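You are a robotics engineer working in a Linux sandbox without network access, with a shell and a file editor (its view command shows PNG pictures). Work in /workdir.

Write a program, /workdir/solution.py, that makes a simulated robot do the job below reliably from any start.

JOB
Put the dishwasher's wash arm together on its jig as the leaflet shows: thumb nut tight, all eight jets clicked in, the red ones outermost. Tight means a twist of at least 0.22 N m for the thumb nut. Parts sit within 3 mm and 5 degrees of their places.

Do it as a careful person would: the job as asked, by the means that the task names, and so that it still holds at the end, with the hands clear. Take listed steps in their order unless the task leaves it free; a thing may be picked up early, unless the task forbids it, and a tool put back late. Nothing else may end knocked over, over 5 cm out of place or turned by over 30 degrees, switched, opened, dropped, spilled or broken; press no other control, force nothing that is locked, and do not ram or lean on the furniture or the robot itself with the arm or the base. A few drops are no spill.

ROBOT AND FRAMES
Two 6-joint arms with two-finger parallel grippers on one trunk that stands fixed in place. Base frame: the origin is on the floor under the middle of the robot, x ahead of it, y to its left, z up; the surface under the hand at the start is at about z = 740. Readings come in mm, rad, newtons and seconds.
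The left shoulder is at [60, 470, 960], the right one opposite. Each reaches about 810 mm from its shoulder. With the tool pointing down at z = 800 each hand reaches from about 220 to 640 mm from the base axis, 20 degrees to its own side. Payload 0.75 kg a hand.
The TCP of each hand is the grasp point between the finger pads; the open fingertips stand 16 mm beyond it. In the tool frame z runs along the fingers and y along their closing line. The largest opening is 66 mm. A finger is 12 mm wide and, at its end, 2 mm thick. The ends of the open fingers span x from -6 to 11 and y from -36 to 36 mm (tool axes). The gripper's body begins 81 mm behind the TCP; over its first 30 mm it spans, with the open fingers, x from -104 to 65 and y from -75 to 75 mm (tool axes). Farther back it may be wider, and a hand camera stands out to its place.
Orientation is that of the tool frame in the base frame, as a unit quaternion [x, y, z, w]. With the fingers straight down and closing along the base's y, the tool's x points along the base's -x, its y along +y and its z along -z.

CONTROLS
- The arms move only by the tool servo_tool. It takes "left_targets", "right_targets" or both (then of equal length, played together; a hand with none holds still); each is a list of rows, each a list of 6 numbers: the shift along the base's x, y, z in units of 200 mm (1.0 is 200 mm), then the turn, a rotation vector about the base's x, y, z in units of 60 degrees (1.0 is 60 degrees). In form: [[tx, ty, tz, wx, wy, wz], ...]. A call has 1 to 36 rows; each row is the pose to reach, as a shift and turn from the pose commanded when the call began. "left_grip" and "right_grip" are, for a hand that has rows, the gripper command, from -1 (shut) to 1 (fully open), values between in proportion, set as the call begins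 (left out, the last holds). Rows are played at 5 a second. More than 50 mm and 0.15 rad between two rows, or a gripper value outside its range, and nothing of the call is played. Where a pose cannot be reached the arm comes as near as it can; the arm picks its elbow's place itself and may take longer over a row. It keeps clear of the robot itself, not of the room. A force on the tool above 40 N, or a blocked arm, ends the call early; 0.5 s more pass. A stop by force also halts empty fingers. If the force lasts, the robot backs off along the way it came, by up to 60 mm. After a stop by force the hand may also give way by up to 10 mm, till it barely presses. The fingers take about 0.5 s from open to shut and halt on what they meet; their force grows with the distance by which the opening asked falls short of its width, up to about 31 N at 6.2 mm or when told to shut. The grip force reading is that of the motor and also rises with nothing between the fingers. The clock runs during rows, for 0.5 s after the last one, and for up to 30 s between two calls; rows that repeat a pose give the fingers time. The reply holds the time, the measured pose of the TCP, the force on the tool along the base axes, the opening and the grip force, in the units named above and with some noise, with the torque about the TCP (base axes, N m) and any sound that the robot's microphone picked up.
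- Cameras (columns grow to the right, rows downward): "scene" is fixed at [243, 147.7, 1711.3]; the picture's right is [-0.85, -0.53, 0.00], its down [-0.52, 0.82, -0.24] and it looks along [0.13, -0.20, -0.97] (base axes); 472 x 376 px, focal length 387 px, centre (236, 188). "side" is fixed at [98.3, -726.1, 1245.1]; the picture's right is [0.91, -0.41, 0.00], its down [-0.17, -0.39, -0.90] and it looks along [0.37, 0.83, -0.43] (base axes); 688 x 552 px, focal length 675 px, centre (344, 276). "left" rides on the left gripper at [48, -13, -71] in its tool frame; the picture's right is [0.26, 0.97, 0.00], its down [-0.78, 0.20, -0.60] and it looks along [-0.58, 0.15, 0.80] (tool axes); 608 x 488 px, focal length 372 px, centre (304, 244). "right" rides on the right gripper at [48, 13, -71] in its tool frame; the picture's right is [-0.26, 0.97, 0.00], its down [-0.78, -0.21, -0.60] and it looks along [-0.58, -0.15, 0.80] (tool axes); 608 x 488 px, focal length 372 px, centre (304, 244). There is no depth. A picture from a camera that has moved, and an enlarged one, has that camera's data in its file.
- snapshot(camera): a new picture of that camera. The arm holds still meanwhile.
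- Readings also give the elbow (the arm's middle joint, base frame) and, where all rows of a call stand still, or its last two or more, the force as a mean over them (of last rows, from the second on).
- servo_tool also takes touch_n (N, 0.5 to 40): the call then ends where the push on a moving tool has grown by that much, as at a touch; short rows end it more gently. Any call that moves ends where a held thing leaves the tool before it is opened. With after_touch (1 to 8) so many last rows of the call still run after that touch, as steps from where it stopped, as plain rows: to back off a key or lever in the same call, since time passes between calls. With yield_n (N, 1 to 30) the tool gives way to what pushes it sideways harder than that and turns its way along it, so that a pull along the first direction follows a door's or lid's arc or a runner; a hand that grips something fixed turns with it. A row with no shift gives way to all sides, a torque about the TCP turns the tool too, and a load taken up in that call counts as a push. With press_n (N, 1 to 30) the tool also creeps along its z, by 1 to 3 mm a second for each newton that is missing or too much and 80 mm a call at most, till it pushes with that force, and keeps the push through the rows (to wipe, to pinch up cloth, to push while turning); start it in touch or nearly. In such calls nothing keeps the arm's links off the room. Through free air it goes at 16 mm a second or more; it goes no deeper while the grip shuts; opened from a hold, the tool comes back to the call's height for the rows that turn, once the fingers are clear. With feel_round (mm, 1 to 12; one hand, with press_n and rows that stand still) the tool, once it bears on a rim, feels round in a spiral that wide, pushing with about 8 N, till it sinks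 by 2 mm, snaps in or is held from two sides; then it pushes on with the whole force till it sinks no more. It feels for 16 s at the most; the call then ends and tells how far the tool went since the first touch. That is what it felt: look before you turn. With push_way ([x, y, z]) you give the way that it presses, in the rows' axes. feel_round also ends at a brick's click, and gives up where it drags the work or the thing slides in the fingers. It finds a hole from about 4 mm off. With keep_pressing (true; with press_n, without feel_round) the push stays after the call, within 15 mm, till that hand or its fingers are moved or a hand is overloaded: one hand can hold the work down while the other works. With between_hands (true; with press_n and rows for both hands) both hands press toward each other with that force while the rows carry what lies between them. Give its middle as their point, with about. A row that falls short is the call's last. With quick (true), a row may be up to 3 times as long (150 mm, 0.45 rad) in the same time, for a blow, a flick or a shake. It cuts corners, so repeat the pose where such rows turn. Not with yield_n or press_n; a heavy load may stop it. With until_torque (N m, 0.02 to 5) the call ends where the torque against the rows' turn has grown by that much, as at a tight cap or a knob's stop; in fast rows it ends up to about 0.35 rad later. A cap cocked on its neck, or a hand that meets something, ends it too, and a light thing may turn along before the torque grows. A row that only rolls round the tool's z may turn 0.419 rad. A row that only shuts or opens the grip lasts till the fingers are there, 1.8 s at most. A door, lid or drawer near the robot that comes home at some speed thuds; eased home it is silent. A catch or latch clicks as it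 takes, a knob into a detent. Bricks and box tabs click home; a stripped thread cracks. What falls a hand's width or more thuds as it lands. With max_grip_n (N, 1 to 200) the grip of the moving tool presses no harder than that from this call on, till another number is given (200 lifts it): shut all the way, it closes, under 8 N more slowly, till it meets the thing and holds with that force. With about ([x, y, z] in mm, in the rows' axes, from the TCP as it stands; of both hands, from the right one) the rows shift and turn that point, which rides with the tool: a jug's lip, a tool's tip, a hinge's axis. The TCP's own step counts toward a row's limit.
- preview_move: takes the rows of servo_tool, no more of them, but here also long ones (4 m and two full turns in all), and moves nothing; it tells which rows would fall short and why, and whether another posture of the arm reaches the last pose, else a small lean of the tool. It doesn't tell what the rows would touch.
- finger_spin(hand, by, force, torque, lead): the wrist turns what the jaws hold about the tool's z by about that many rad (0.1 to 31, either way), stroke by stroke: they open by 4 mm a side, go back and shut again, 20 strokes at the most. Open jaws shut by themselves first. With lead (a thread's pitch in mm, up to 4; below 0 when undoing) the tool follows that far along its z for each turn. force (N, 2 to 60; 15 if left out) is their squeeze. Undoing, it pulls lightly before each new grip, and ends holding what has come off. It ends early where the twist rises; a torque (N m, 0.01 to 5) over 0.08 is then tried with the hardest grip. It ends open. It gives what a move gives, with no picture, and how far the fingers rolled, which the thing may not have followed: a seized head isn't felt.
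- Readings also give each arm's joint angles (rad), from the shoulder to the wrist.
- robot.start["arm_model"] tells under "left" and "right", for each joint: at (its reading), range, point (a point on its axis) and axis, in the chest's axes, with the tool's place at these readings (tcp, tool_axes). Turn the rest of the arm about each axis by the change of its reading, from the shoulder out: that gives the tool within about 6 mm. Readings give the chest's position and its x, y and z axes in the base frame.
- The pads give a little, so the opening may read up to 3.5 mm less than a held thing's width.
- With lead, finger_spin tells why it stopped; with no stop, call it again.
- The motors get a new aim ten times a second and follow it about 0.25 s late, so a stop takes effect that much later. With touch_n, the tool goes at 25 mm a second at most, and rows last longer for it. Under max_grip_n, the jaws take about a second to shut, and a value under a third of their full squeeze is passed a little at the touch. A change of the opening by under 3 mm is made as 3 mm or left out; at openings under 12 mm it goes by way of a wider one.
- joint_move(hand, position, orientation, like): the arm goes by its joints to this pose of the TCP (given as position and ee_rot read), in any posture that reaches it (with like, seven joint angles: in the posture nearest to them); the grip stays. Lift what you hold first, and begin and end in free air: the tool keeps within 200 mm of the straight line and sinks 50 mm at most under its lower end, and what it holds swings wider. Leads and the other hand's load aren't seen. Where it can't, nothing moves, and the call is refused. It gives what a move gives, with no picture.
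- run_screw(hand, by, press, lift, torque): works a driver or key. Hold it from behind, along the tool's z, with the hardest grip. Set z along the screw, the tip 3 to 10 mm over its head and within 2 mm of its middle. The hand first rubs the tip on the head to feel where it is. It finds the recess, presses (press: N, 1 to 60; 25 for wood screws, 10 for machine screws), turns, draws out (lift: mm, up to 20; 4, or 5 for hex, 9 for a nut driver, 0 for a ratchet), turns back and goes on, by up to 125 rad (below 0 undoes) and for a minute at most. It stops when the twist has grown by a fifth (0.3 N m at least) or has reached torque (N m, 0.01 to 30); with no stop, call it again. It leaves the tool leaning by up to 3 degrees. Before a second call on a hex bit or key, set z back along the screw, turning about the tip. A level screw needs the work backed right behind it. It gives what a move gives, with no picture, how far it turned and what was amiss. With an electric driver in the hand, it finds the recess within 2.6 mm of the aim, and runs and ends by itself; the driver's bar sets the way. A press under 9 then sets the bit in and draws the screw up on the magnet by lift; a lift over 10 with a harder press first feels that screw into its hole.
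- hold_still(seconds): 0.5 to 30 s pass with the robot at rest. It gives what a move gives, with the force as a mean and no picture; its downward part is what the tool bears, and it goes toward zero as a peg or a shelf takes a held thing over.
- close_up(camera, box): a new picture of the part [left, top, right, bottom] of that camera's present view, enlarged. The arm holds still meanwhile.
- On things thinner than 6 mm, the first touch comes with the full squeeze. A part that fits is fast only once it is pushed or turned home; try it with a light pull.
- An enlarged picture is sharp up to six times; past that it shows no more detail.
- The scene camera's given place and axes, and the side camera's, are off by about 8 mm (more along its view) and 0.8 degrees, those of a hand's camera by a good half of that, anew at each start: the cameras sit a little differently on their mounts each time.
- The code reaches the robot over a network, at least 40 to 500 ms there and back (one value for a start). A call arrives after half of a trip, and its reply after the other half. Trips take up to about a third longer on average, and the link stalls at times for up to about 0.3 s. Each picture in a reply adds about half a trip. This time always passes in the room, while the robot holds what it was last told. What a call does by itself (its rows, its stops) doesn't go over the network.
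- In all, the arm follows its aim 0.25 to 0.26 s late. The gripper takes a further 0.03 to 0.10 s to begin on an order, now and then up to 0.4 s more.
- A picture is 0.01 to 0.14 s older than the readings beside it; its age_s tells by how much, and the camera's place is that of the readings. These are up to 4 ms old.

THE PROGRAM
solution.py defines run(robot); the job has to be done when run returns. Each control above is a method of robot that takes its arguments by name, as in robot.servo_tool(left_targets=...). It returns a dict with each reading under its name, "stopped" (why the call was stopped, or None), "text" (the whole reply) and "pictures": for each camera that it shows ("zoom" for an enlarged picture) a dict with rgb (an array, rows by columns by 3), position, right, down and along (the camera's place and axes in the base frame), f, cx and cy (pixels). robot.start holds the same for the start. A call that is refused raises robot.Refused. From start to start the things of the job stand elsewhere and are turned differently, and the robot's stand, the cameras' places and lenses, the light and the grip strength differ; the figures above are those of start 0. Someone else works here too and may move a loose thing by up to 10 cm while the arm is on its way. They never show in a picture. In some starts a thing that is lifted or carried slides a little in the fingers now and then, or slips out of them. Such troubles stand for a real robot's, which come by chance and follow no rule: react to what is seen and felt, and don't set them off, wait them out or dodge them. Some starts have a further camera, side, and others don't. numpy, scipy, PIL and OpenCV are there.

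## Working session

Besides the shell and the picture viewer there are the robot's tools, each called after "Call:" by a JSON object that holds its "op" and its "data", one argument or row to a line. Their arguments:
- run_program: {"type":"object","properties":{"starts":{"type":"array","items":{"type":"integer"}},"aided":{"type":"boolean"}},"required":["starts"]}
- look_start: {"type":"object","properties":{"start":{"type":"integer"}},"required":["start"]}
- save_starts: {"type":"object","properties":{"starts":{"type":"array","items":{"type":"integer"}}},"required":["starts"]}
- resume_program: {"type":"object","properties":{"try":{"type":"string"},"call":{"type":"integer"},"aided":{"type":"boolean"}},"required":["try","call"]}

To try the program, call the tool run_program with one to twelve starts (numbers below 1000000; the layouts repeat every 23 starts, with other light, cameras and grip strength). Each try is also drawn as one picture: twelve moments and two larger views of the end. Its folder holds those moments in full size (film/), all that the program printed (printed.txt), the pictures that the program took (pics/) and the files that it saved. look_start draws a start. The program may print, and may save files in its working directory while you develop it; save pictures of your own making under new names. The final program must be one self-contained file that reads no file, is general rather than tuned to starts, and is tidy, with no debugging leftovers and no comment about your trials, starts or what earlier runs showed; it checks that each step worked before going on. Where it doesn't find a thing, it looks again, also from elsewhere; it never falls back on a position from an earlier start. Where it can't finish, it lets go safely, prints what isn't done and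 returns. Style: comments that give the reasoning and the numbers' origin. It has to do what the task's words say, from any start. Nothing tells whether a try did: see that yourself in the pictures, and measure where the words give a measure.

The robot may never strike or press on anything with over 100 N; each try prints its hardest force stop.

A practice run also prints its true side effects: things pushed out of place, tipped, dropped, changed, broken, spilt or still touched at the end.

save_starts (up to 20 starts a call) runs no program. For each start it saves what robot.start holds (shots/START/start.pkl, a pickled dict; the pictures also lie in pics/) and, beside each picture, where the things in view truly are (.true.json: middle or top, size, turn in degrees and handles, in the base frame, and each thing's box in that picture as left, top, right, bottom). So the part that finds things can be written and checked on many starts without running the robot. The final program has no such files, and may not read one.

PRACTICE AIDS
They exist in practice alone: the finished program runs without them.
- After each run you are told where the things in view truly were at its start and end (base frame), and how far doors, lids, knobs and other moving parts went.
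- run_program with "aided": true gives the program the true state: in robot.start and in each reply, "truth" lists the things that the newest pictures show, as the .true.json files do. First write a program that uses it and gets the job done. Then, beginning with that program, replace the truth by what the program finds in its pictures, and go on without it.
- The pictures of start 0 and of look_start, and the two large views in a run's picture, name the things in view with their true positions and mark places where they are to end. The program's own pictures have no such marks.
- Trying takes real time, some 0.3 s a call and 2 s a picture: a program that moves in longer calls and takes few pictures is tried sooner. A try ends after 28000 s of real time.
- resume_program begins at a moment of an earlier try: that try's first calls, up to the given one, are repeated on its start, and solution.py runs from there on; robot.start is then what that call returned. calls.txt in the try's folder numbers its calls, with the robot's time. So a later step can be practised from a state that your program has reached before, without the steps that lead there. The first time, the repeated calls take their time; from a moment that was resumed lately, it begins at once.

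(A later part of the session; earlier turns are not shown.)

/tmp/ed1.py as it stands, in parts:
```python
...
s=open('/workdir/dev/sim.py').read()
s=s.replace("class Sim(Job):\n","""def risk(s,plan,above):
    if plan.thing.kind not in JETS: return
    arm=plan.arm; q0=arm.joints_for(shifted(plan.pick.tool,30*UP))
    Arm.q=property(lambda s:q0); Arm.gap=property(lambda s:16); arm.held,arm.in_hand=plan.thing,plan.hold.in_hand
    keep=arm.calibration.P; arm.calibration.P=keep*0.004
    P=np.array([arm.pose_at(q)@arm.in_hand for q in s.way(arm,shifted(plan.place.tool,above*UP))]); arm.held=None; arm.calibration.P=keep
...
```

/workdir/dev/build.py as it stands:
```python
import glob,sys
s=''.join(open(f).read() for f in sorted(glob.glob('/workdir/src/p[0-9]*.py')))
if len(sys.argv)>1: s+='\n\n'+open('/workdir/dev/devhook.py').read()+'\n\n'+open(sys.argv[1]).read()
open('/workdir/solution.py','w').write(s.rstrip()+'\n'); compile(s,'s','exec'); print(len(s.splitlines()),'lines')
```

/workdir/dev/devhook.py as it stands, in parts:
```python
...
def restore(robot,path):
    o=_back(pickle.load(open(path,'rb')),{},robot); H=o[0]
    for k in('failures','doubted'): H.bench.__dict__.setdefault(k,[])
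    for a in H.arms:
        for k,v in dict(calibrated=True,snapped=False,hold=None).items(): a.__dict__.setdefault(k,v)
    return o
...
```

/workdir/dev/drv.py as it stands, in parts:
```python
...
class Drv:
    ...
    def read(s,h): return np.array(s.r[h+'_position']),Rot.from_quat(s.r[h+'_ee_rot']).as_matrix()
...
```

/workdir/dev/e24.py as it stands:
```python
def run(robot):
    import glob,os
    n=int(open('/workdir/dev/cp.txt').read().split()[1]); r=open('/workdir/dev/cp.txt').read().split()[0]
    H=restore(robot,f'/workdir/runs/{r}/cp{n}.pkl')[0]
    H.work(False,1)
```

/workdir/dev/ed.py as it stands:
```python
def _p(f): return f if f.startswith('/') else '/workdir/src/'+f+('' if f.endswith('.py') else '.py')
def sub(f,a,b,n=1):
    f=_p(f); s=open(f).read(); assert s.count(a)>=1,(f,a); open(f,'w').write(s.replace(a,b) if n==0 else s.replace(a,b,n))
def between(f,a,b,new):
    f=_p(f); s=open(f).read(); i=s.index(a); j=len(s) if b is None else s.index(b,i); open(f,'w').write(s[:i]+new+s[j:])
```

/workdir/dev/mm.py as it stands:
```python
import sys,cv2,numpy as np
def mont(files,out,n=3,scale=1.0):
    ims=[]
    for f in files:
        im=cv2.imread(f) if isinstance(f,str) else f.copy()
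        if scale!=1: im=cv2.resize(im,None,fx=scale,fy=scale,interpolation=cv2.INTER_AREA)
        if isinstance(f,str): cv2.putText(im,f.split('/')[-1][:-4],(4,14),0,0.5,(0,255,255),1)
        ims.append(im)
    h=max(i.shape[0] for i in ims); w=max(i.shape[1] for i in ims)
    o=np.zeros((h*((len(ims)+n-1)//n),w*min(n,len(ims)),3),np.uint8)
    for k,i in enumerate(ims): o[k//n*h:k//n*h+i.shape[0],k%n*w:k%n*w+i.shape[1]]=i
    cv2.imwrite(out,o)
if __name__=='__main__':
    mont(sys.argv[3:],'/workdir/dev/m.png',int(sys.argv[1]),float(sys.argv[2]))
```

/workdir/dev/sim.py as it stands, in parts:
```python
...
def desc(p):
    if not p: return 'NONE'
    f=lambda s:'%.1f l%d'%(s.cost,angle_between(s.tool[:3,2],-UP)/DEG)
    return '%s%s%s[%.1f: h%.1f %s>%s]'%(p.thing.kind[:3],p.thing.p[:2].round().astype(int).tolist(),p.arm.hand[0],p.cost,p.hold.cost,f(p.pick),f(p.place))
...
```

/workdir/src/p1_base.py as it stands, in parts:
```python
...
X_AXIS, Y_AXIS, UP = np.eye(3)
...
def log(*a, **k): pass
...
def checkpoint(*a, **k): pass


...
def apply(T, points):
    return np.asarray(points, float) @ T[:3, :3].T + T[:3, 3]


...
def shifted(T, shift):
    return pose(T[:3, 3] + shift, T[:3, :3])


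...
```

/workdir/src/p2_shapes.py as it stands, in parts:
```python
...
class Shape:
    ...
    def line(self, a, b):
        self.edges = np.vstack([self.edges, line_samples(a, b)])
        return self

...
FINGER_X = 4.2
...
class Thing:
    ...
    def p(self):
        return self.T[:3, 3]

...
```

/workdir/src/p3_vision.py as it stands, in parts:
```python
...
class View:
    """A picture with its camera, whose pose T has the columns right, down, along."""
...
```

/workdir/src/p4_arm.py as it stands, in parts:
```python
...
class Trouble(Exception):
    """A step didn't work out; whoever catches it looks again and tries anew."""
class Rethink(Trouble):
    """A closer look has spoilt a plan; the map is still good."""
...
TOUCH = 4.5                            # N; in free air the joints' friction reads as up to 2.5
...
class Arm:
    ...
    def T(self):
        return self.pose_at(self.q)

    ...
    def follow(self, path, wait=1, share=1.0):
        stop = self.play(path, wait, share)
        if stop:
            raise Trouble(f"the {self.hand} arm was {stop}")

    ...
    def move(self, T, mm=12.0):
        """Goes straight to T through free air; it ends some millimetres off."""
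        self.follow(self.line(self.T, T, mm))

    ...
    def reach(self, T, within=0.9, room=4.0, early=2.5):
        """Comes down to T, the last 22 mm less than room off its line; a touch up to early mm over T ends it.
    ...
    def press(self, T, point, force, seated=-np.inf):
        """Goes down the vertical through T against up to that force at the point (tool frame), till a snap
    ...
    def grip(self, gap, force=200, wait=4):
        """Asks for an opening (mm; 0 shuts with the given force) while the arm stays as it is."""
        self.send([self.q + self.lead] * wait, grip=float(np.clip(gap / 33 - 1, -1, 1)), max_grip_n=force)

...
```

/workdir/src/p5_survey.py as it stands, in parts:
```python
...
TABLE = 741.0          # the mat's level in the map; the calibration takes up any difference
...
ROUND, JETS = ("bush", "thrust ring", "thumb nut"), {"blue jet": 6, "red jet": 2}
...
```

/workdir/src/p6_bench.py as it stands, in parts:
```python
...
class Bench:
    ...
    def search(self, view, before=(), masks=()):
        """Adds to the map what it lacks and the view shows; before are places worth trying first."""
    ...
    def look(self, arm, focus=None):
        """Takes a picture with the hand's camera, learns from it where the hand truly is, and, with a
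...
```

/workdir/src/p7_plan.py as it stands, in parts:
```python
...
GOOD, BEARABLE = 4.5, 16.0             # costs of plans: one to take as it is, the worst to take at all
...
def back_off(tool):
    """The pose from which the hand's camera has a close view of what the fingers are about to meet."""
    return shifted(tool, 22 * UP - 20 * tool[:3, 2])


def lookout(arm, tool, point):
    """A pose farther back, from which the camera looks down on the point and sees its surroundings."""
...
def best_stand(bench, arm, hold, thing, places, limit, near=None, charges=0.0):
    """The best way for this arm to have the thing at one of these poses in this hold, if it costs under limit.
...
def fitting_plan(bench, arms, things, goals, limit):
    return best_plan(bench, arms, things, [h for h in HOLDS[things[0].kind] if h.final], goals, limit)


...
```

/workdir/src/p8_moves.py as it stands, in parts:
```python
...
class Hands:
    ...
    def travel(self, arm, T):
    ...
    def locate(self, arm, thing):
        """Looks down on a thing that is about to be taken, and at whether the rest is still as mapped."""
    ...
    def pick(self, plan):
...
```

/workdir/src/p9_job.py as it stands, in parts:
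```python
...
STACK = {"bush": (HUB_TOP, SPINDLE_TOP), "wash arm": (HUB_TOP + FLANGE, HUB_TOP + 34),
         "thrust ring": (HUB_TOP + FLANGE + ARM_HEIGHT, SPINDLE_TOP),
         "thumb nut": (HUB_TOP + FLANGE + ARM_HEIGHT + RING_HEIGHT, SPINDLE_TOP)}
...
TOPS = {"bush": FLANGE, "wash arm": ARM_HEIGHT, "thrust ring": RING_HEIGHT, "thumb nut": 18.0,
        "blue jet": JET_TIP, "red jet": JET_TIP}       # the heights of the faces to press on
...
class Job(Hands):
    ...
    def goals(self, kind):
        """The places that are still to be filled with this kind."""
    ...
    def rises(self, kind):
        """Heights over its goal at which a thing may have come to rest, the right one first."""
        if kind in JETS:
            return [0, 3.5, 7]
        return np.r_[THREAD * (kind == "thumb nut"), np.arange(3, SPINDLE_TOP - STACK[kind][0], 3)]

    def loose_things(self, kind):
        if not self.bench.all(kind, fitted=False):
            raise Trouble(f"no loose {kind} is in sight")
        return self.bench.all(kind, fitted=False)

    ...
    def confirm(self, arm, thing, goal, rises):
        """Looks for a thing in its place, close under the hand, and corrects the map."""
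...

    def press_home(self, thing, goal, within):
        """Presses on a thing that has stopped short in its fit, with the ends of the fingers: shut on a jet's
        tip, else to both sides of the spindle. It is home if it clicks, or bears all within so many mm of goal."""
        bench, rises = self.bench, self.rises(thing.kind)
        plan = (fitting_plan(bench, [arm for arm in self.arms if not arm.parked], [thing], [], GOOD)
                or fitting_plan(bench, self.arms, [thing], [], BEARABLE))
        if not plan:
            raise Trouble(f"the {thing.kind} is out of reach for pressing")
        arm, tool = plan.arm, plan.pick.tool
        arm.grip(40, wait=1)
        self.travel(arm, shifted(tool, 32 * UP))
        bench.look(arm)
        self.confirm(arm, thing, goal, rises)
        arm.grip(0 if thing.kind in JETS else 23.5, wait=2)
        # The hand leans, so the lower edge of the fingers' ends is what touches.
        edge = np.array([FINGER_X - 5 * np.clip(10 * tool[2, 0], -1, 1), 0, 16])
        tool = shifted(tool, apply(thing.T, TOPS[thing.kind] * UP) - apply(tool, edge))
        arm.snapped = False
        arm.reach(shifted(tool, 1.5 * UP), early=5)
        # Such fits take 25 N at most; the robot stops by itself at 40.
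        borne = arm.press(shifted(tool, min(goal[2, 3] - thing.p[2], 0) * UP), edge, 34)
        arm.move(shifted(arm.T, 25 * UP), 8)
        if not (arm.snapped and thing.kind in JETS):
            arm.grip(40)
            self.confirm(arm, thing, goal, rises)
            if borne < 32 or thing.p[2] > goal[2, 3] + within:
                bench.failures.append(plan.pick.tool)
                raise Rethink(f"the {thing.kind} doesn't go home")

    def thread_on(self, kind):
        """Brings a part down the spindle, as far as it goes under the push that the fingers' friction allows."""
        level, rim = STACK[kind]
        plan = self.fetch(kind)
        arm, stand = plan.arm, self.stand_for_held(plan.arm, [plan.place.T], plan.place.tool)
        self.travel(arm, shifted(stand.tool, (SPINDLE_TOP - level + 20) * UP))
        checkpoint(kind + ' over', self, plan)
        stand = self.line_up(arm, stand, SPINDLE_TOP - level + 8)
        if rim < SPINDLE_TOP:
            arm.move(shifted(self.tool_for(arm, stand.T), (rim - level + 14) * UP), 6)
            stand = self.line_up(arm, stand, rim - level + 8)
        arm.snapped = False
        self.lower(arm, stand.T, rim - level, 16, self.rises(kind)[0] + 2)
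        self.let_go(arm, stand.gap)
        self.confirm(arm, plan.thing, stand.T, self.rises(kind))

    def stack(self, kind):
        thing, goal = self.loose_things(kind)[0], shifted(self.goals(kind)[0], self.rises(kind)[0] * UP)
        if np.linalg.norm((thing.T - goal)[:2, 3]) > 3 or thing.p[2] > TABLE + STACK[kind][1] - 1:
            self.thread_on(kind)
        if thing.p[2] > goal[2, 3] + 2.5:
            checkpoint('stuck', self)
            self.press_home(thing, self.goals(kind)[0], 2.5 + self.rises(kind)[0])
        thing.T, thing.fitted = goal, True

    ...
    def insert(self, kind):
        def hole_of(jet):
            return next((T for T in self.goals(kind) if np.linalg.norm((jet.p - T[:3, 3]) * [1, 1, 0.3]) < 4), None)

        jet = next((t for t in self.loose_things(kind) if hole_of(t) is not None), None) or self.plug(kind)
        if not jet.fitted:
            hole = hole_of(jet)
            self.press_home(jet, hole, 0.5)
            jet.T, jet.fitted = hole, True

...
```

View /workdir/dev/m.png

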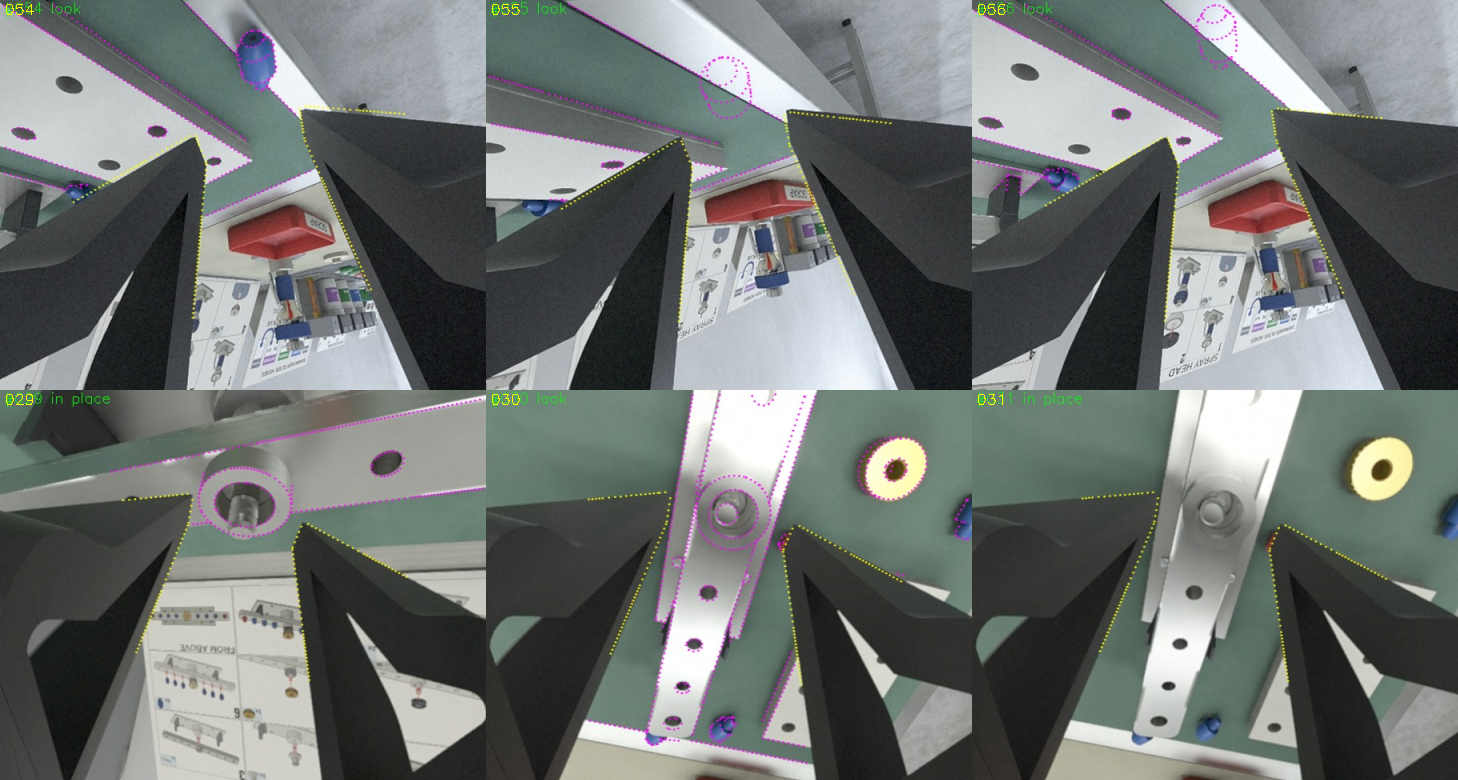

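```bash
cd /workdir; sed -n 455,466p runs/035_start52/calls.txt; grep -n "detour\|CHECKPOINT" runs/035_start52/log.txt | cut -c1-140 | head -24; cat > dev/e30.py <<'E'
def run(robot):
    H=restore(robot,'/workdir/runs/035_start52/cp456.pkl')[0]; b=H.bench
    plan=fitting_plan(b,H.arms,H.loose_things('blue jet'),H.goals('blue jet'),BEARABLE); arm,thing,stand=plan.arm,plan.thing,plan.pick
    log(desc(plan))
    def truth(tag):
        r=robot.snapshot(camera=arm.hand); t=r.get('truth')
        log(tag,arm.T[:3,3],[l for l in r['text'].splitlines() if 'heard' in l],[(x.get('name'),x.get('middle')) for x in (t or []) if 'jet' in str(x.get('name')) and x.get('middle',[999])[0]<420] if isinstance(t,list) else str(t)[:600],view=View(r['pictures'][arm.hand],arm.T@arm.mount),things=[thing])
    arm.grip(stand.gap,wait=1); H.travel(arm,lookout(arm,stand.tool,thing.p)); H.locate(arm,thing)
    truth('lookout')
    stand=best_stand(b,arm,plan.hold,thing,[thing.T],9,stand.tool)
    path=arm.line(arm.T,back_off(stand.tool),18); log('path',len(path),arm.T,back_off(stand.tool),stand.tool)
    for i in range(0,len(path),2):
        arm.follow(path[i:i+2]); truth('step%d'%i)
    for i in range(3): truth('after')
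E
python dev/build.py dev/e30.py
```

```text
455 752.4 s servo_tool
456 754.7 s servo_tool
457 756.0 s servo_tool
458 760.7 s servo_tool
459 765.3 s servo_tool
460 767.6 s servo_tool
461 767.7 s snapshot
462 770.1 s servo_tool
463 770.3 s snapshot
464 771.7 s servo_tool
465 773.2 s servo_tool
466 773.3 s snapshot
11: 106  CHECKPOINT stock call 60 clock 94.60
12: 110  detour red jet [538. 138. 755.] l[5.7: 1.6 l16 g9 > 4.0 l15 g14]
36: 168  CHECKPOINT DONE make room call 92 clock 153.80
50: 206  CHECKPOINT bush over call 109 clock 182.60
75: 235  CHECKPOINT DONE put the bush on call 134 clock 205.20
93: 275  CHECKPOINT wash arm over call 156 clock 243.50
119: 315  CHECKPOINT stuck call 180 clock 267.10
143: 364  CHECKPOINT DONE put the wash arm on call 210 clock 307.10
144: 365  CHECKPOINT DONE make room call 210 clock 307.10
157: 399  CHECKPOINT thrust ring over call 229 clock 344.00
181: 427  CHECKPOINT DONE put the thrust ring on call 253 clock 365.70
194: 466  CHECKPOINT thumb nut over call 271 clock 405.90
211: 484  CHECKPOINT DONE put the thumb nut on call 288 clock 421.20
311: 786  CHECKPOINT DONE tighten the thumb nut call 415 clock 697.70
327: 817  CHECKPOINT blue jet over call 436 clock 735.80
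349: 861  CHECKPOINT DONE click in a blue jet call 456 clock 754.70
446:1053  CHECKPOINT stock call 586 clock 996.70
447:1058  detour blue jet [462. 258. 749.] l[4.2: 0.8 l0 g9 > 3.4 l0 g14]
479:1138  CHECKPOINT blue jet over call 631 clock 1085.20
499:1168  CHECKPOINT DONE click in a blue jet call 650 clock 1104.20
500:1174  detour blue jet [423. -12. 749.] r[5.1: 1.3 l4 g14 > 3.8 l0 g14]
534:1244  CHECKPOINT blue jet over call 696 clock 1185.70
555:1286  CHECKPOINT DONE click in a blue jet call 715 clock 1204.10
556:1289  detour blue jet [482. 230. 749.] l[5.9: 1.9 l21 g5 > 3.9 l15 g14]
2230 lines
```

Call:
{"op": "resume_program", "data": {
  "try": "035_start52",
  "call": 456,
  "aided": true
}}

```text
start 52: the program ran to its end; ended at 774 s after 17 calls; force stops 1, the hardest at 40 N; side effects: arm jet1 on the floor; picture: runs/036_start52/film.png
truly, at the start (base frame, mm): bearing bush middle [396.0, 49.0, 758.0], turned 75.0 degrees; wash arm middle [624.0, 126.0, 755.0], turned -93.0 degrees; thrust ring middle [480.0, -146.0, 747.0], turned -51.0 degrees; thumb nut middle [516.0, -82.0, 750.0], turned 173.0 degrees; blue jet middle [482.0, 217.0, 750.0], turned -109.0 degrees; blue jet middle [307.0, 209.0, 748.0], turned 64.0 degrees; blue jet middle [424.0, -121.0, 750.0], turned -37.0 degrees; red jet middle [540.0, 130.0, 756.0], turned 71.0 degrees; blue jet middle [700.0, 185.0, 748.0], turned 138.0 degrees; blue jet middle [424.0, -21.0, 750.0], turned 112.0 degrees; blue jet middle [465.0, 247.0, 750.0], turned -63.0 degrees; red jet middle [368.0, -50.0, 750.0], turned 78.0 degrees; jet drainer middle [394.0, 177.0, 749.0], turned -90.0 degrees
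truly, at the end (base frame, mm): bearing bush middle [520.0, 90.0, 788.0], turned 90.0 degrees; wash arm middle [519.0, 90.0, 793.0], turned -90.0 degrees; thrust ring middle [520.0, 90.0, 813.0], turned 8.0 degrees; thumb nut middle [520.0, 90.0, 828.0], turned 162.0 degrees; blue jet middle [482.0, 217.0, 750.0], turned -109.0 degrees; blue jet middle [463.0, -49.0, 9.0], turned -100.0 degrees; blue jet middle [519.0, -28.0, 802.0], turned -109.0 degrees; red jet middle [492.0, 308.0, 750.0], turned 150.0 degrees; blue jet middle [700.0, 185.0, 748.0], turned 138.0 degrees; blue jet middle [424.0, -21.0, 750.0], turned 112.0 degrees; blue jet middle [465.0, 247.0, 750.0], turned -63.0 degrees; red jet middle [368.0, -50.0, 750.0], turned 78.0 degrees; jet drainer middle [394.0, 177.0, 749.0], turned -90.0 degrees; scrap tray middle [435.0, 450.0, 756.0], turned -90.0 degrees
```

```bash
cd /workdir; cat runs/036_start52/log.txt | cut -c1-420; ls runs/036_start52/o; python dev/mm.py 3 0.7 runs/036_start52/o/00[2-7].jpg
```

```text
 673  blue jet [305. 218. 749.] r[4.1: 2.6 l45 g14 > 1.4 l45 g9]
 683 #001 look right unsure 0.010 score 0.86 [ 0.3   0.03  0.72 -0.08  0.1  -0.04]
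 683  locate blue jet 0.79 90 []
 683 #002 lookout [297.4  182.51 831.2 ] [] []
 683  path 7 [[ -0.36  -0.91   0.2  297.4 ]
 [ -0.79   0.41   0.45 182.51]
 [ -0.5    0.    -0.87 831.2 ]
 [  0.     0.     0.     1.  ]] [[ -0.31  -0.9    0.32 295.46]
 [ -0.63   0.44   0.64 197.4 ]
 [ -0.72  -0.    -0.7  797.24]
 [  0.     0.     0.     1.  ]] [[ -0.31  -0.9    0.32 301.76]
 [ -0.63   0.44   0.64 210.27]
 [ -0.72  -0.    -0.7  761.28]
 [  0.     0.     0.     1.  ]]
 685 #003 step0 [295.26 182.7  813.37] [] []
 686     TEXT servo_tool heard: thud
 687 #004 step2 [296.81 192.43 810.59] [] []
 689 #005 step4 [293.98 195.79 798.96] [] []
 690 #006 step6 [295.77 197.82 801.2 ] [] []
 691 #007 after [295.77 197.82 801.2 ] [] []
 692 #008 after [295.77 197.82 801.2 ] [] []
 692 #009 after [295.77 197.82 801.2 ] [] []
001.jpg
002.jpg
003.jpg
004.jpg
005.jpg
006.jpg
007.jpg
008.jpg
009.jpg
```

View /workdir/dev/m.png

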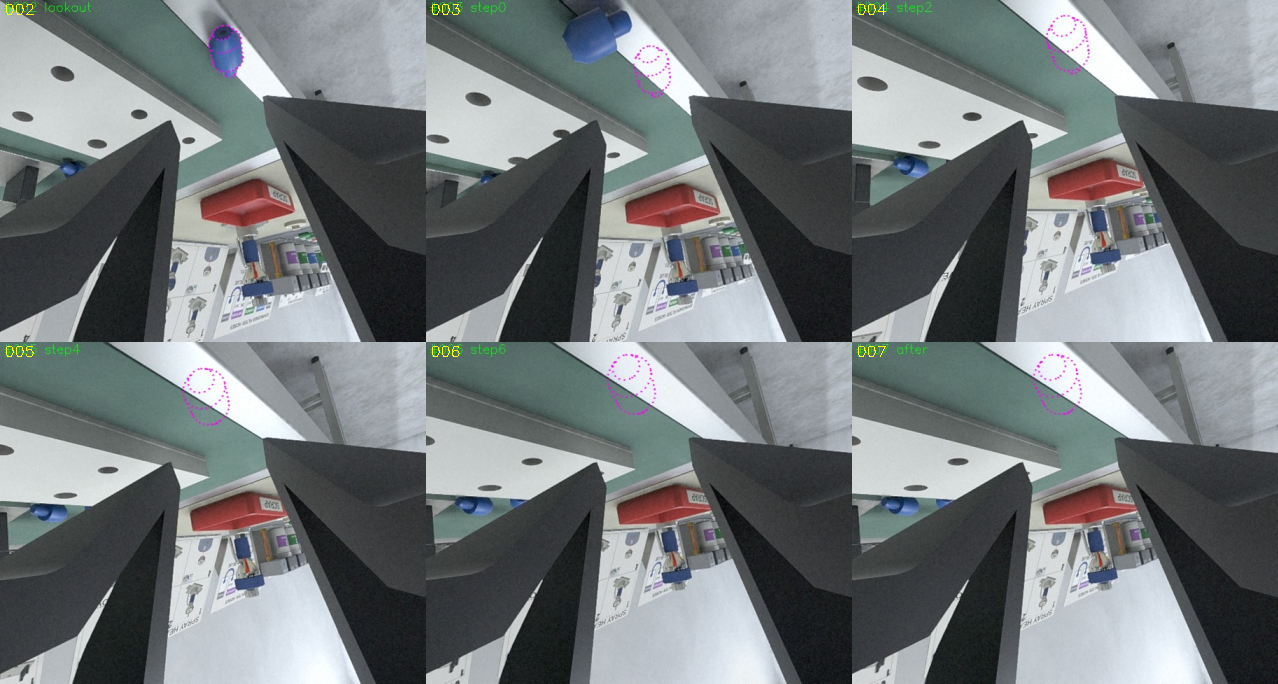

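```bash
cd /workdir; python - <<'E'
import sys; sys.path.insert(0,'dev')
from ed import *
between('p9_job','    def press_home(self, thing, goal, within):','    def thread_on(self, kind):','''    def press_home(self, thing, goal):
        """Presses on a thing that has stopped short of goal in its fit, with the ends of the fingers: shut
        on a jet's tip, else to both sides of the spindle. A jet clicks; a stacked part's height is felt."""
        bench, jet = self.bench, thing.kind in JETS
        thing.T = shifted(goal, (thing.p[2] - goal[2, 3]) * UP)
        plan = (fitting_plan(bench, [arm for arm in self.arms if not arm.parked], [thing], [], GOOD)
                or fitting_plan(bench, self.arms, [thing], [], BEARABLE))
        if not plan:
            raise Trouble(f"the {thing.kind} is out of reach for pressing")
        arm, tool = plan.arm, plan.pick.tool
        arm.grip(40, wait=1)
        self.travel(arm, shifted(tool, 32 * UP))
        bench.look(arm)
        if jet:
            self.confirm(arm, thing, goal, self.rises(thing.kind))
        arm.grip(0 if jet else 23.5, wait=2)
        # The hand leans, so the lower edge of the fingers' ends is what touches.
        edge = np.array([FINGER_X - 5 * np.clip(10 * tool[2, 0], -1, 1), 0, 16])
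        tool = shifted(tool, apply(thing.T, TOPS[thing.kind] * UP) - apply(tool, edge))
        home, arm.snapped = shifted(tool, min(goal[2, 3] - thing.p[2], 0) * UP), False
        # Seen from afar, a stacked part's height may be 8 mm off.
        arm.reach(shifted(tool, (1.5 if jet else 9) * UP), early=5)
        # Such fits take 25 N at most; the robot stops by itself at 40.
        borne, short = arm.press(home, edge, 34, -np.inf if jet else 1), arm.T[2, 3] - home[2, 3]
        log('pressed', borne, short)
        arm.move(shifted(arm.T, 25 * UP), 8)
        if jet and not arm.snapped:            # it may have clicked before, unheard
            arm.grip(40)
            self.confirm(arm, thing, goal, self.rises(thing.kind))
            done = borne > 32 and thing.p[2] < goal[2, 3] + 0.5
        elif not jet and (borne < TOUCH or short < -4):
            raise Trouble(f"the {thing.kind} isn't felt in its place")
        else:
            thing.T, done = shifted(goal, max(short, 0) * UP), jet or short < 2.5
        if not done:
            bench.failures.append(plan.pick.tool)
            raise Rethink(f"the {thing.kind} doesn't go home")

''')
sub('p9_job',"""        thing, goal = self.loose_things(kind)[0], shifted(self.goals(kind)[0], self.rises(kind)[0] * UP)
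        if np.linalg.norm((thing.T - goal)[:2, 3]) > 3 or thing.p[2] > TABLE + STACK[kind][1] - 1:
            self.thread_on(kind)
        if thing.p[2] > goal[2, 3] + 2.5:
            checkpoint('stuck', self)
            self.press_home(thing, self.goals(kind)[0], 2.5 + self.rises(kind)[0])
""","""        thing, goal = self.loose_things(kind)[0], shifted(self.goals(kind)[0], self.rises(kind)[0] * UP)
        if np.linalg.norm((thing.T - goal)[:2, 3]) > 3 or thing.p[2] > TABLE + STACK[kind][1] - 1:
            self.thread_on(kind)
        if thing.p[2] > goal[2, 3] + 2.5:
            checkpoint('stuck', self)
            self.press_home(thing, goal)
""")
sub('p9_job',"self.press_home(jet, hole, 0.5)","self.press_home(jet, hole)")
E
grep -h "in place wash arm" runs/03[45]*/log.txt | grep -v None | awk '{$1="";$2="";print}' | sed 's/  */ /g; s/\[ /[/g; s/ in place wash arm//' | tr '\n' ';' | cut -c1-2600; echo "035_start72 197" > dev/cp.txt; python dev/build.py dev/e24.py
```

```text
 0.69 [-0.58 -0.19 6. ] 1.86; 0.71 [-0.38 0.35 6.06] 2.07; 0.87 [-0.75 0.52 0.55] 0.70; 0.89 [0.08 0.44 19.46] 2.00; 0.78 [0.04 -0.84 20.28] 1.95; 0.61 [-0.07 0.46 19.56] 0.87; 0.69 [0.28 2.29 13. ] 2.09; 0.83 [-0.37 0.54 2.27] 1.36; 0.56 [-0.91 1.01 6.57] 1.69; 0.63 [-0.14 -0.22 5.04] 1.86; 0.78 [-0.48 -0.26 0.87] 0.58; 0.70 [0.23 0.75 0.8 ] 0.42; 0.61 [0.23 -0.39 17.64] 1.50; 0.60 [0.31 -0.18 17.62] 1.52; 0.86 [-0.34 0.53 0.78] 0.23; 0.76 [0.23 -0.06 14.25] 2.82; 0.73 [0.02 0.38 14.11] 2.23; 0.89 [-0.29 0.56 3.85] 0.28; 0.74 [-0.77 0.91 1.46] 1.87; 0.75 [-0.96 0.54 0.7 ] 0.54; 0.94 [-0.05 -0.09 0.06] 0.78; 0.77 [0.21 -0. 18.09] 1.57; 0.77 [0.13 0.18 17.88] 1.52; 0.97 [-0.32 0.77 2.47] 1.06; 0.79 [0.16 -0.13 12.37] 1.40; 0.66 [0. 0.42 12.42] 1.31; 0.82 [-0.32 0.04 1.01] 0.09; 0.74 [-0.75 0.7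 16.6 ] 2.40; 0.61 [-0.73 -0.26 16.14] 0.59; 0.63 [0.2 0.27 7.01] 2.38; 0.66 [0.3 1.61 6.68] 2.80; 0.78 [-0.35 0.57 0.26] 1.54; 0.73 [0.04 0.57 14.06] 2.24; 0.64 [-0.57 0.12 14.58] 0.38; 0.79 [-0.06 0.14 1.28] 2.18; 0.94 [0.66 0.58 0.96] 0.74; 0.74 [0.32 -0.06 5.22] 4.07; 0.79 [0.17 0.26 5.53] 3.82; 0.78 [0.4 0.13 0.3 ] 0.56; 0.82 [-0.04 -0.45 0.72] 0.50; 0.79 [0.01 0.11 16.47] 2.03; 0.73 [-0.33 -0.51 17.41] 0.95; 0.64 [-0.34 0.29 1.38] 1.29; 0.95 [0.38 0.06 -0.77] 0.42; 0.93 [-0.25 0.29 13.63] 2.69; 0.74 [0.36 0.24 13.78] 2.64; 0.86 [-0.34 0.62 -0.19] 0.39; 0.96 [-0.13 0.37 0.82] 0.42; 0.82 [-0.32 -0.2 1.11] 0.43; 0.84 [0.25 0.23 1. ] 0.34; 0.79 [0.87 0.46 11.25] 1.23; 0.79 [0.87 0.44 11.33] 1.27; 0.58 [0.04 0.18 17.32] 2.51; 0.74 [-0.05 0.17 1.15] 0.39; 0.75 [-0.01 -0.45 17.1 ] 2.69; 0.81 [-0.05 0.17 17.57] 2.41; 0.89 [0.41 -0.96 4.02] 2.42; 0.85 [0.4 -0.66 4.18] 2.39; 0.84 [-0.7 0.6 0.36] 0.34; 0.65 [0.28 0.08 16.76] 6.84; 0.72 [0.62 0.78 9.57] 2.02; 0.76 [0.46 0.7 11.51] 2.42; 0.76 [0.45 0.69 11.59] 2.43; 0.73 [0.63 0.78 9.56] 2.04; 0.76 [0.45 0.69 11.59] 2.44; 0.72 [0.62 0.78 9.55] 2.01; 0.76 [0.45 0.69 11.55] 2.42; 0.74 [0.61 0.95 16.91] 1.90; 0.81 [0.58 0.91 17.55] 1.31; 0.81 [-0.01 0.6 0.4 ] 0.92;
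2230 lines
```

Call:
{"op": "resume_program", "data": {
  "try": "035_start72",
  "call": 197
}}

```text
start 72: the program ran to its end; ended at 353 s after 38 calls; force stops 0; side effects: none; picture: runs/037_start72/film.png
truly, at the start (base frame, mm): bearing bush middle [372.0, -122.0, 758.0], turned -64.0 degrees; wash arm middle [625.0, 74.0, 755.0], turned -99.0 degrees; thrust ring middle [346.0, -9.0, 747.0], turned 160.0 degrees; thumb nut middle [428.0, 56.0, 750.0], turned 65.0 degrees; blue jet middle [328.0, 297.0, 750.0], turned 21.0 degrees; blue jet middle [533.0, 331.0, 750.0], turned -129.0 degrees; blue jet middle [318.0, -101.0, 750.0], turned -103.0 degrees; red jet middle [464.0, 118.0, 750.0], turned 165.0 degrees; blue jet middle [423.0, -32.0, 750.0], turned 174.0 degrees; blue jet middle [361.0, 70.0, 750.0], turned 88.0 degrees; blue jet middle [501.0, 242.0, 750.0], turned 87.0 degrees; red jet middle [330.0, 349.0, 749.0], turned 56.0 degrees; jet drainer middle [395.0, 210.0, 749.0], turned -90.0 degrees
truly, at the end (base frame, mm): bearing bush middle [520.0, 90.0, 788.0], turned -3.0 degrees; wash arm middle [521.0, 90.0, 795.0], turned -90.0 degrees; thrust ring middle [346.0, -9.0, 747.0], turned 160.0 degrees; thumb nut middle [428.0, 56.0, 750.0], turned 65.0 degrees; blue jet middle [328.0, 297.0, 750.0], turned 21.0 degrees; blue jet middle [533.0, 331.0, 750.0], turned -129.0 degrees; blue jet middle [318.0, -101.0, 750.0], turned -103.0 degrees; red jet middle [464.0, 118.0, 750.0], turned 165.0 degrees; blue jet middle [423.0, -32.0, 750.0], turned 174.0 degrees; blue jet middle [361.0, 70.0, 750.0], turned 88.0 degrees; blue jet middle [474.0, 306.0, 750.0], turned -29.0 degrees; red jet middle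 [330.0, 349.0, 749.0], turned 56.0 degrees
```

```bash
cd /workdir; dev/L 037_start72 | cut -c1-130
```

```text
 234 CHECKPOINT stuck call 197 clock 300.70
 241 #001 look left unsure 0.007 score 0.57 [-0.52 -0.03 -0.29 0.21 -0.15 -0.02]
 242 r [0.11 -3.35 -14.66] [0.4 -1. 0.] [12. -32. 107. -33. -106. 29.] [1. 1. 1. -1. -1. -1.]
 243 r [1.76 -2.98 -5.27] [6. -4.4 -0.1] [13. -65. 114. -38. -117. 38.] [1. -1. 1. -1. -1. 1.]
 243 r [0.92 -1.67 -1.06] [6.3 -4.3 -0.1] [13. -66. 104. -38. -106. 38.] [1. -1. 1. -1. -1. 1.]
 244 r [0.31 -0.91 -0.91] [5. -3.8 0.4] [13. -65. 104. -39. -108. 32.] [1. -0.95 1. -1. -1. 1.]
 244 r [-0.13 -0.78 -1.21] [4.8 -3.3 -0.3] [12. -64. 107. -41. -111. 32.] [1. -0.92 1. -1. -1. 1.]
 245 r [-0.44 -0.64 1.88] [6.1 -5.4 -1.8] [13. -62. 95. -43. -97. 32.] [1. -0.78 1. -1. -1. 1.]
 246 r [-0.93 1.45 -4.67] [-0.9 2.2 -1.] [13. -61. 104. -38. -106. 37.] [1. -0.74 -1. -1. 1. 1.]
 246 r [-0.15 0.77 -2.05] [4.8 -4.8 0.1] [12. -60. 109. -36. -109. 35.] [1. -0.62 1. -1. -1. 1.]
 247 r [0.85 -0.32 1.54] [4.8 -4. 0.] [12. -57. 97. -34. -100. 35.] [1. -0.46 1. -1. -1. 1.]
 247 r [0. -0.32 -1.23] [-2.6 2.2 -0.7] [12. -43. 93. -35. -101. 35.] [1. 0.39 -1. -1. 1. 1.]
 248 r [-1.35 0.21 -2.45] [1.7 -1.1 0.] [11. -37. 98. -36. -101. 36.] [1. 0.76 -1. -1. 1. 1.]
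 248 r [-1.24 -0.66 -1.73] [2.8 -1.7 0.6] [10. -33. 104. -39. -102. 36.] [1. 1. 1. -1. 1. 1.]
 249 r [-0.24 -0.32 -1.72] [0.5 -0.7 1.4] [8. -30. 103. -40. -103. 37.] [-1. 1. 1. -1. 1. 1.]
 250 r [0.86 0.4 -1.03] [2.3 -1.3 1.] [10. -29. 101. -41. -104. 37.] [-1. 1. 1. -1. 1. 1.]
 250 reach 14 [1.15 0.5 -0.74 -0.09 0.02 0.12]
 251 press off [-1.14 -0.61 26.47] tilt 0.1 F [-4.5 3.4 -0.1] M [0.06 0.08 -0.01] lead [15. -24. 104. -43. -115. 40.]
 251 press off [0.65 -1.55 23.21] tilt 0.4 F [-0.9 0.8 1.4] M [0.09 0.07 -0.04] lead [16. -23. 112. -43. -116. 42.]
 252 press off [1.85 -1.31 17.42] tilt 1.0 F [2.5 -0.8 7.7] M [0.08 -0.04 -0.03] lead [14. -13. 102. -39. -103. 38.]
 253 press off [2.52 -0.8 16.43] tilt 1.2 F [3.3 -2.3 8.2] M [-0.09 -0.21 0.02] lead [13. 3. 93. -31. -83. 33.]
 255 press off [1.62 1.37 15.71] tilt 0.6 F [1. -1.6 11.5] M [-0.1 -0.17 0.02] lead [10. 17. 94. -27. -85. 28.]
 256 press off [1.28 1.76 15.69] tilt 0.3 F [-1.3 0.8 16.] M [-0.11 -0.17 0.05] lead [9. 31. 97. -28. -84. 35.]
 257 press off [0.2 1.83 15.49] tilt 0.1 F [8.3 -3.4 25.3] M [-0.02 -0.06 -0.04] lead [8. 45. 100. -23. -84. 25.]
 259 press off [0.33 1.81 15.38] tilt 0.1 F [0.7 -0.5 24.1] M [-0.16 -0.23 0.05] lead [10. 56. 93. -20. -81. 33.]
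 261 press off [0.3 1.84 15.29] tilt 0.1 F [4.5 -1.3 28.5] M [-0.05 -0.01 -0.03] lead [8. 65. 94. -17. -80. 23.]
 262 press off [0.21 1.71 14.97] tilt 0.1 F [-0.4 0.8 27.6] M [-0.2 -0.17 0.02] lead [10. 76. 90. -16. -77. 32.]
 264 press off [0.21 1.91 14.76] tilt 0.2 F [-3.2 3.1 29.3] M [-0.16 -0.18 -0.03] lead [9. 85. 93. -14. -76. 25.]
 265 press off [-6. 2.05 -1.39] tilt 2.0 F [0. -1.2 25.7] M [-0.22 -0.38 0.03] lead [16. 71. 92. -17. -77. 28.]
 266 eased off [-5.37 1.94 -1.69] tilt 2.5 F [-7.4 5.7 16.6] M [-0.07 -0.19 -0.03] lead [13. 18. 97. -32. -99. 32.]
 266 pressed 29.30 -1.69
 268 CHECKPOINT DONE put the wash arm on call 230 clock 338.20
```

```bash
cd /workdir; cat > dev/b2.py <<'E'
import re,glob,sys,numpy as np
for d in sorted(glob.glob('/workdir/runs/03[145]_*'),key=lambda d:(int(d.split('start')[1])%23,d)):
    L=open(d+'/log.txt').read().splitlines(); i=[k for k,l in enumerate(L) if 'wash arm over' in l]
    if not i: continue
    i=i[-1]; plan=[l for l in L[:i] if ' plan wash' in l][-1].split(']',1)[1]; s=[]
    for l in L[i:]:
        m=re.search(r'(lower \d+ |press )\s*off \[(.*?)\] tilt (\S+) F \[(.*?)\]',l)
        if m:
            o=np.array(m[2].split(),float); F=np.array(m[4].split(),float)
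            if o[2]<24: s.append('%d:%d'%(round(o[2]),round(F[2])))
        if 'eased' in l: break
    n=int(d.split('start')[1]); print('L%d'%(n%23),d[-11:].replace('_start','_').lstrip('s/'),re.sub(r'.*?([lr])\[.*> \S+ (l\d+).*',r'\1 \2',plan),' '.join(s[:14]))
E
python dev/b2.py
```

```text
L0 031_23 r l25 24:-2 23:-1 22:0 16:-1 8:-1 6:1 3:1 3:4 2:10 1:11
L0 034_46 r l25 24:-2 22:-2 15:-1 9:-1 4:0 4:2 3:3 2:4 1:9
L0 035_46 r l25 24:-1 21:-1 16:-1 7:-1 4:-1 4:2 3:4 3:8 0:12
L0 035_69 r l25 21:-1 19:0 14:-1 8:-2 4:-1 3:3 2:3 2:4 1:9
L1 031_24 l l5 23:7 21:6 19:10 16:14 15:15 15:16 11:17 10:15 9:16 6:15 5:20 3:15 0:14
L1 034_47 l l5 24:5 23:8 20:10 20:14 19:15
L1 035_70 l l5 23:4 22:8 20:13 19:13 17:15
L2 031_25 l l25 24:2 23:6 21:6 18:12 11:12 10:14 6:15 5:18 5:17 -1:19
L2 034_25 l l30 24:-2 23:-2 23:-1 22:2 19:7 17:8 10:10 7:12 6:15
L2 034_48 l l25 23:-3 22:2 21:4 19:7 17:11 15:13 14:15
L2 035_25 l l25 24:-2 22:0 17:1 15:5 14:9 7:10 5:15
L2 035_71 l l25 23:4 22:10 20:13 20:14 18:14 18:16
L3 031_26 l l35 22:-1 19:-2 13:0 6:0 6:3 5:4 3:9 1:12
L3 034_49 l l35 23:-1 20:-1 14:-1 7:-1 4:-1 3:1 3:2 3:2 3:6 2:7 0:12
L3 035_72 l l35 23:4 22:8 20:12 15:14 15:16
L4 031_27 l l25 24:2 23:4 20:6 16:12 12:12 9:15 7:15 6:16 6:18 5:18 0:15
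L4 034_50 l l25 23:0 20:0 19:5 19:9 18:16
L4 035_73 l l25 23:6 22:9 20:14 19:15
L5 031_28 l l10 23:-1 21:-2 16:-1 7:-2 7:3 3:7 2:8 1:11
L5 034_51 l l10 22:-1 20:-1 15:9 15:9 14:11 12:15
L6 031_29 l l25 23:4 23:5 21:11 18:16 17:14 15:16 13:25 13:16 13:18 13:19
L6 034_29 l l25 24:6 22:6 19:10 19:14 19:17
L6 034_52 l l25 23:7 23:8 20:12 19:14 16:14 16:16
L6 035_52 l l25 24:4 22:8 19:12 19:14 17:15
L7 031_30 l l25 22:1 22:2 19:7 13:11 12:10 10:12 7:15 4:16 4:17 2:19
L7 034_30 l l25 22:-1 21:-1 16:6 16:10 14:9 12:12 7:13 5:14 5:16
L7 034_53 l l20 23:-1 22:0 21:6 19:9 17:9 15:14 14:16
L8 031_31 r l40 23:-1 22:0 17:1 11:1 11:9 2:5 0:11
L8 034_54 r l40 22:-2 19:-1 15:0 7:-2 4:-2 4:2 3:1 2:2 1:3 1:6
L8 035_54 r l40 24:-1 20:-2 15:0 7:-2 3:1 3:2 2:2 1:2 0:5 -1:13
L9 031_32 l l35 22:0 22:3 21:4 18:9 17:11 16:15 11:15 10:17 8:18 5:18 5:17 5:16 5:20
L9 035_55 l l35 22:-2 21:-1 20:2 19:8 16:12 16:12 13:15
L10 031_33 r l35 21:-1 18:-1 10:-1 6:1 6:2 5:5 3:9 1:14
L10 035_56 r l35 20:-2 19:-1 13:-2 7:0 6:3 5:3 4:3 4:6 3:8 1:12
L11 031_34 r l30 24:-2 21:-1 15:-1 6:-1 4:0 2:-2 1:2 1:6
L11 035_57 r l35 24:-2 20:-2 14:-1 7:-1 6:3 5:4 2:7 2:12
```

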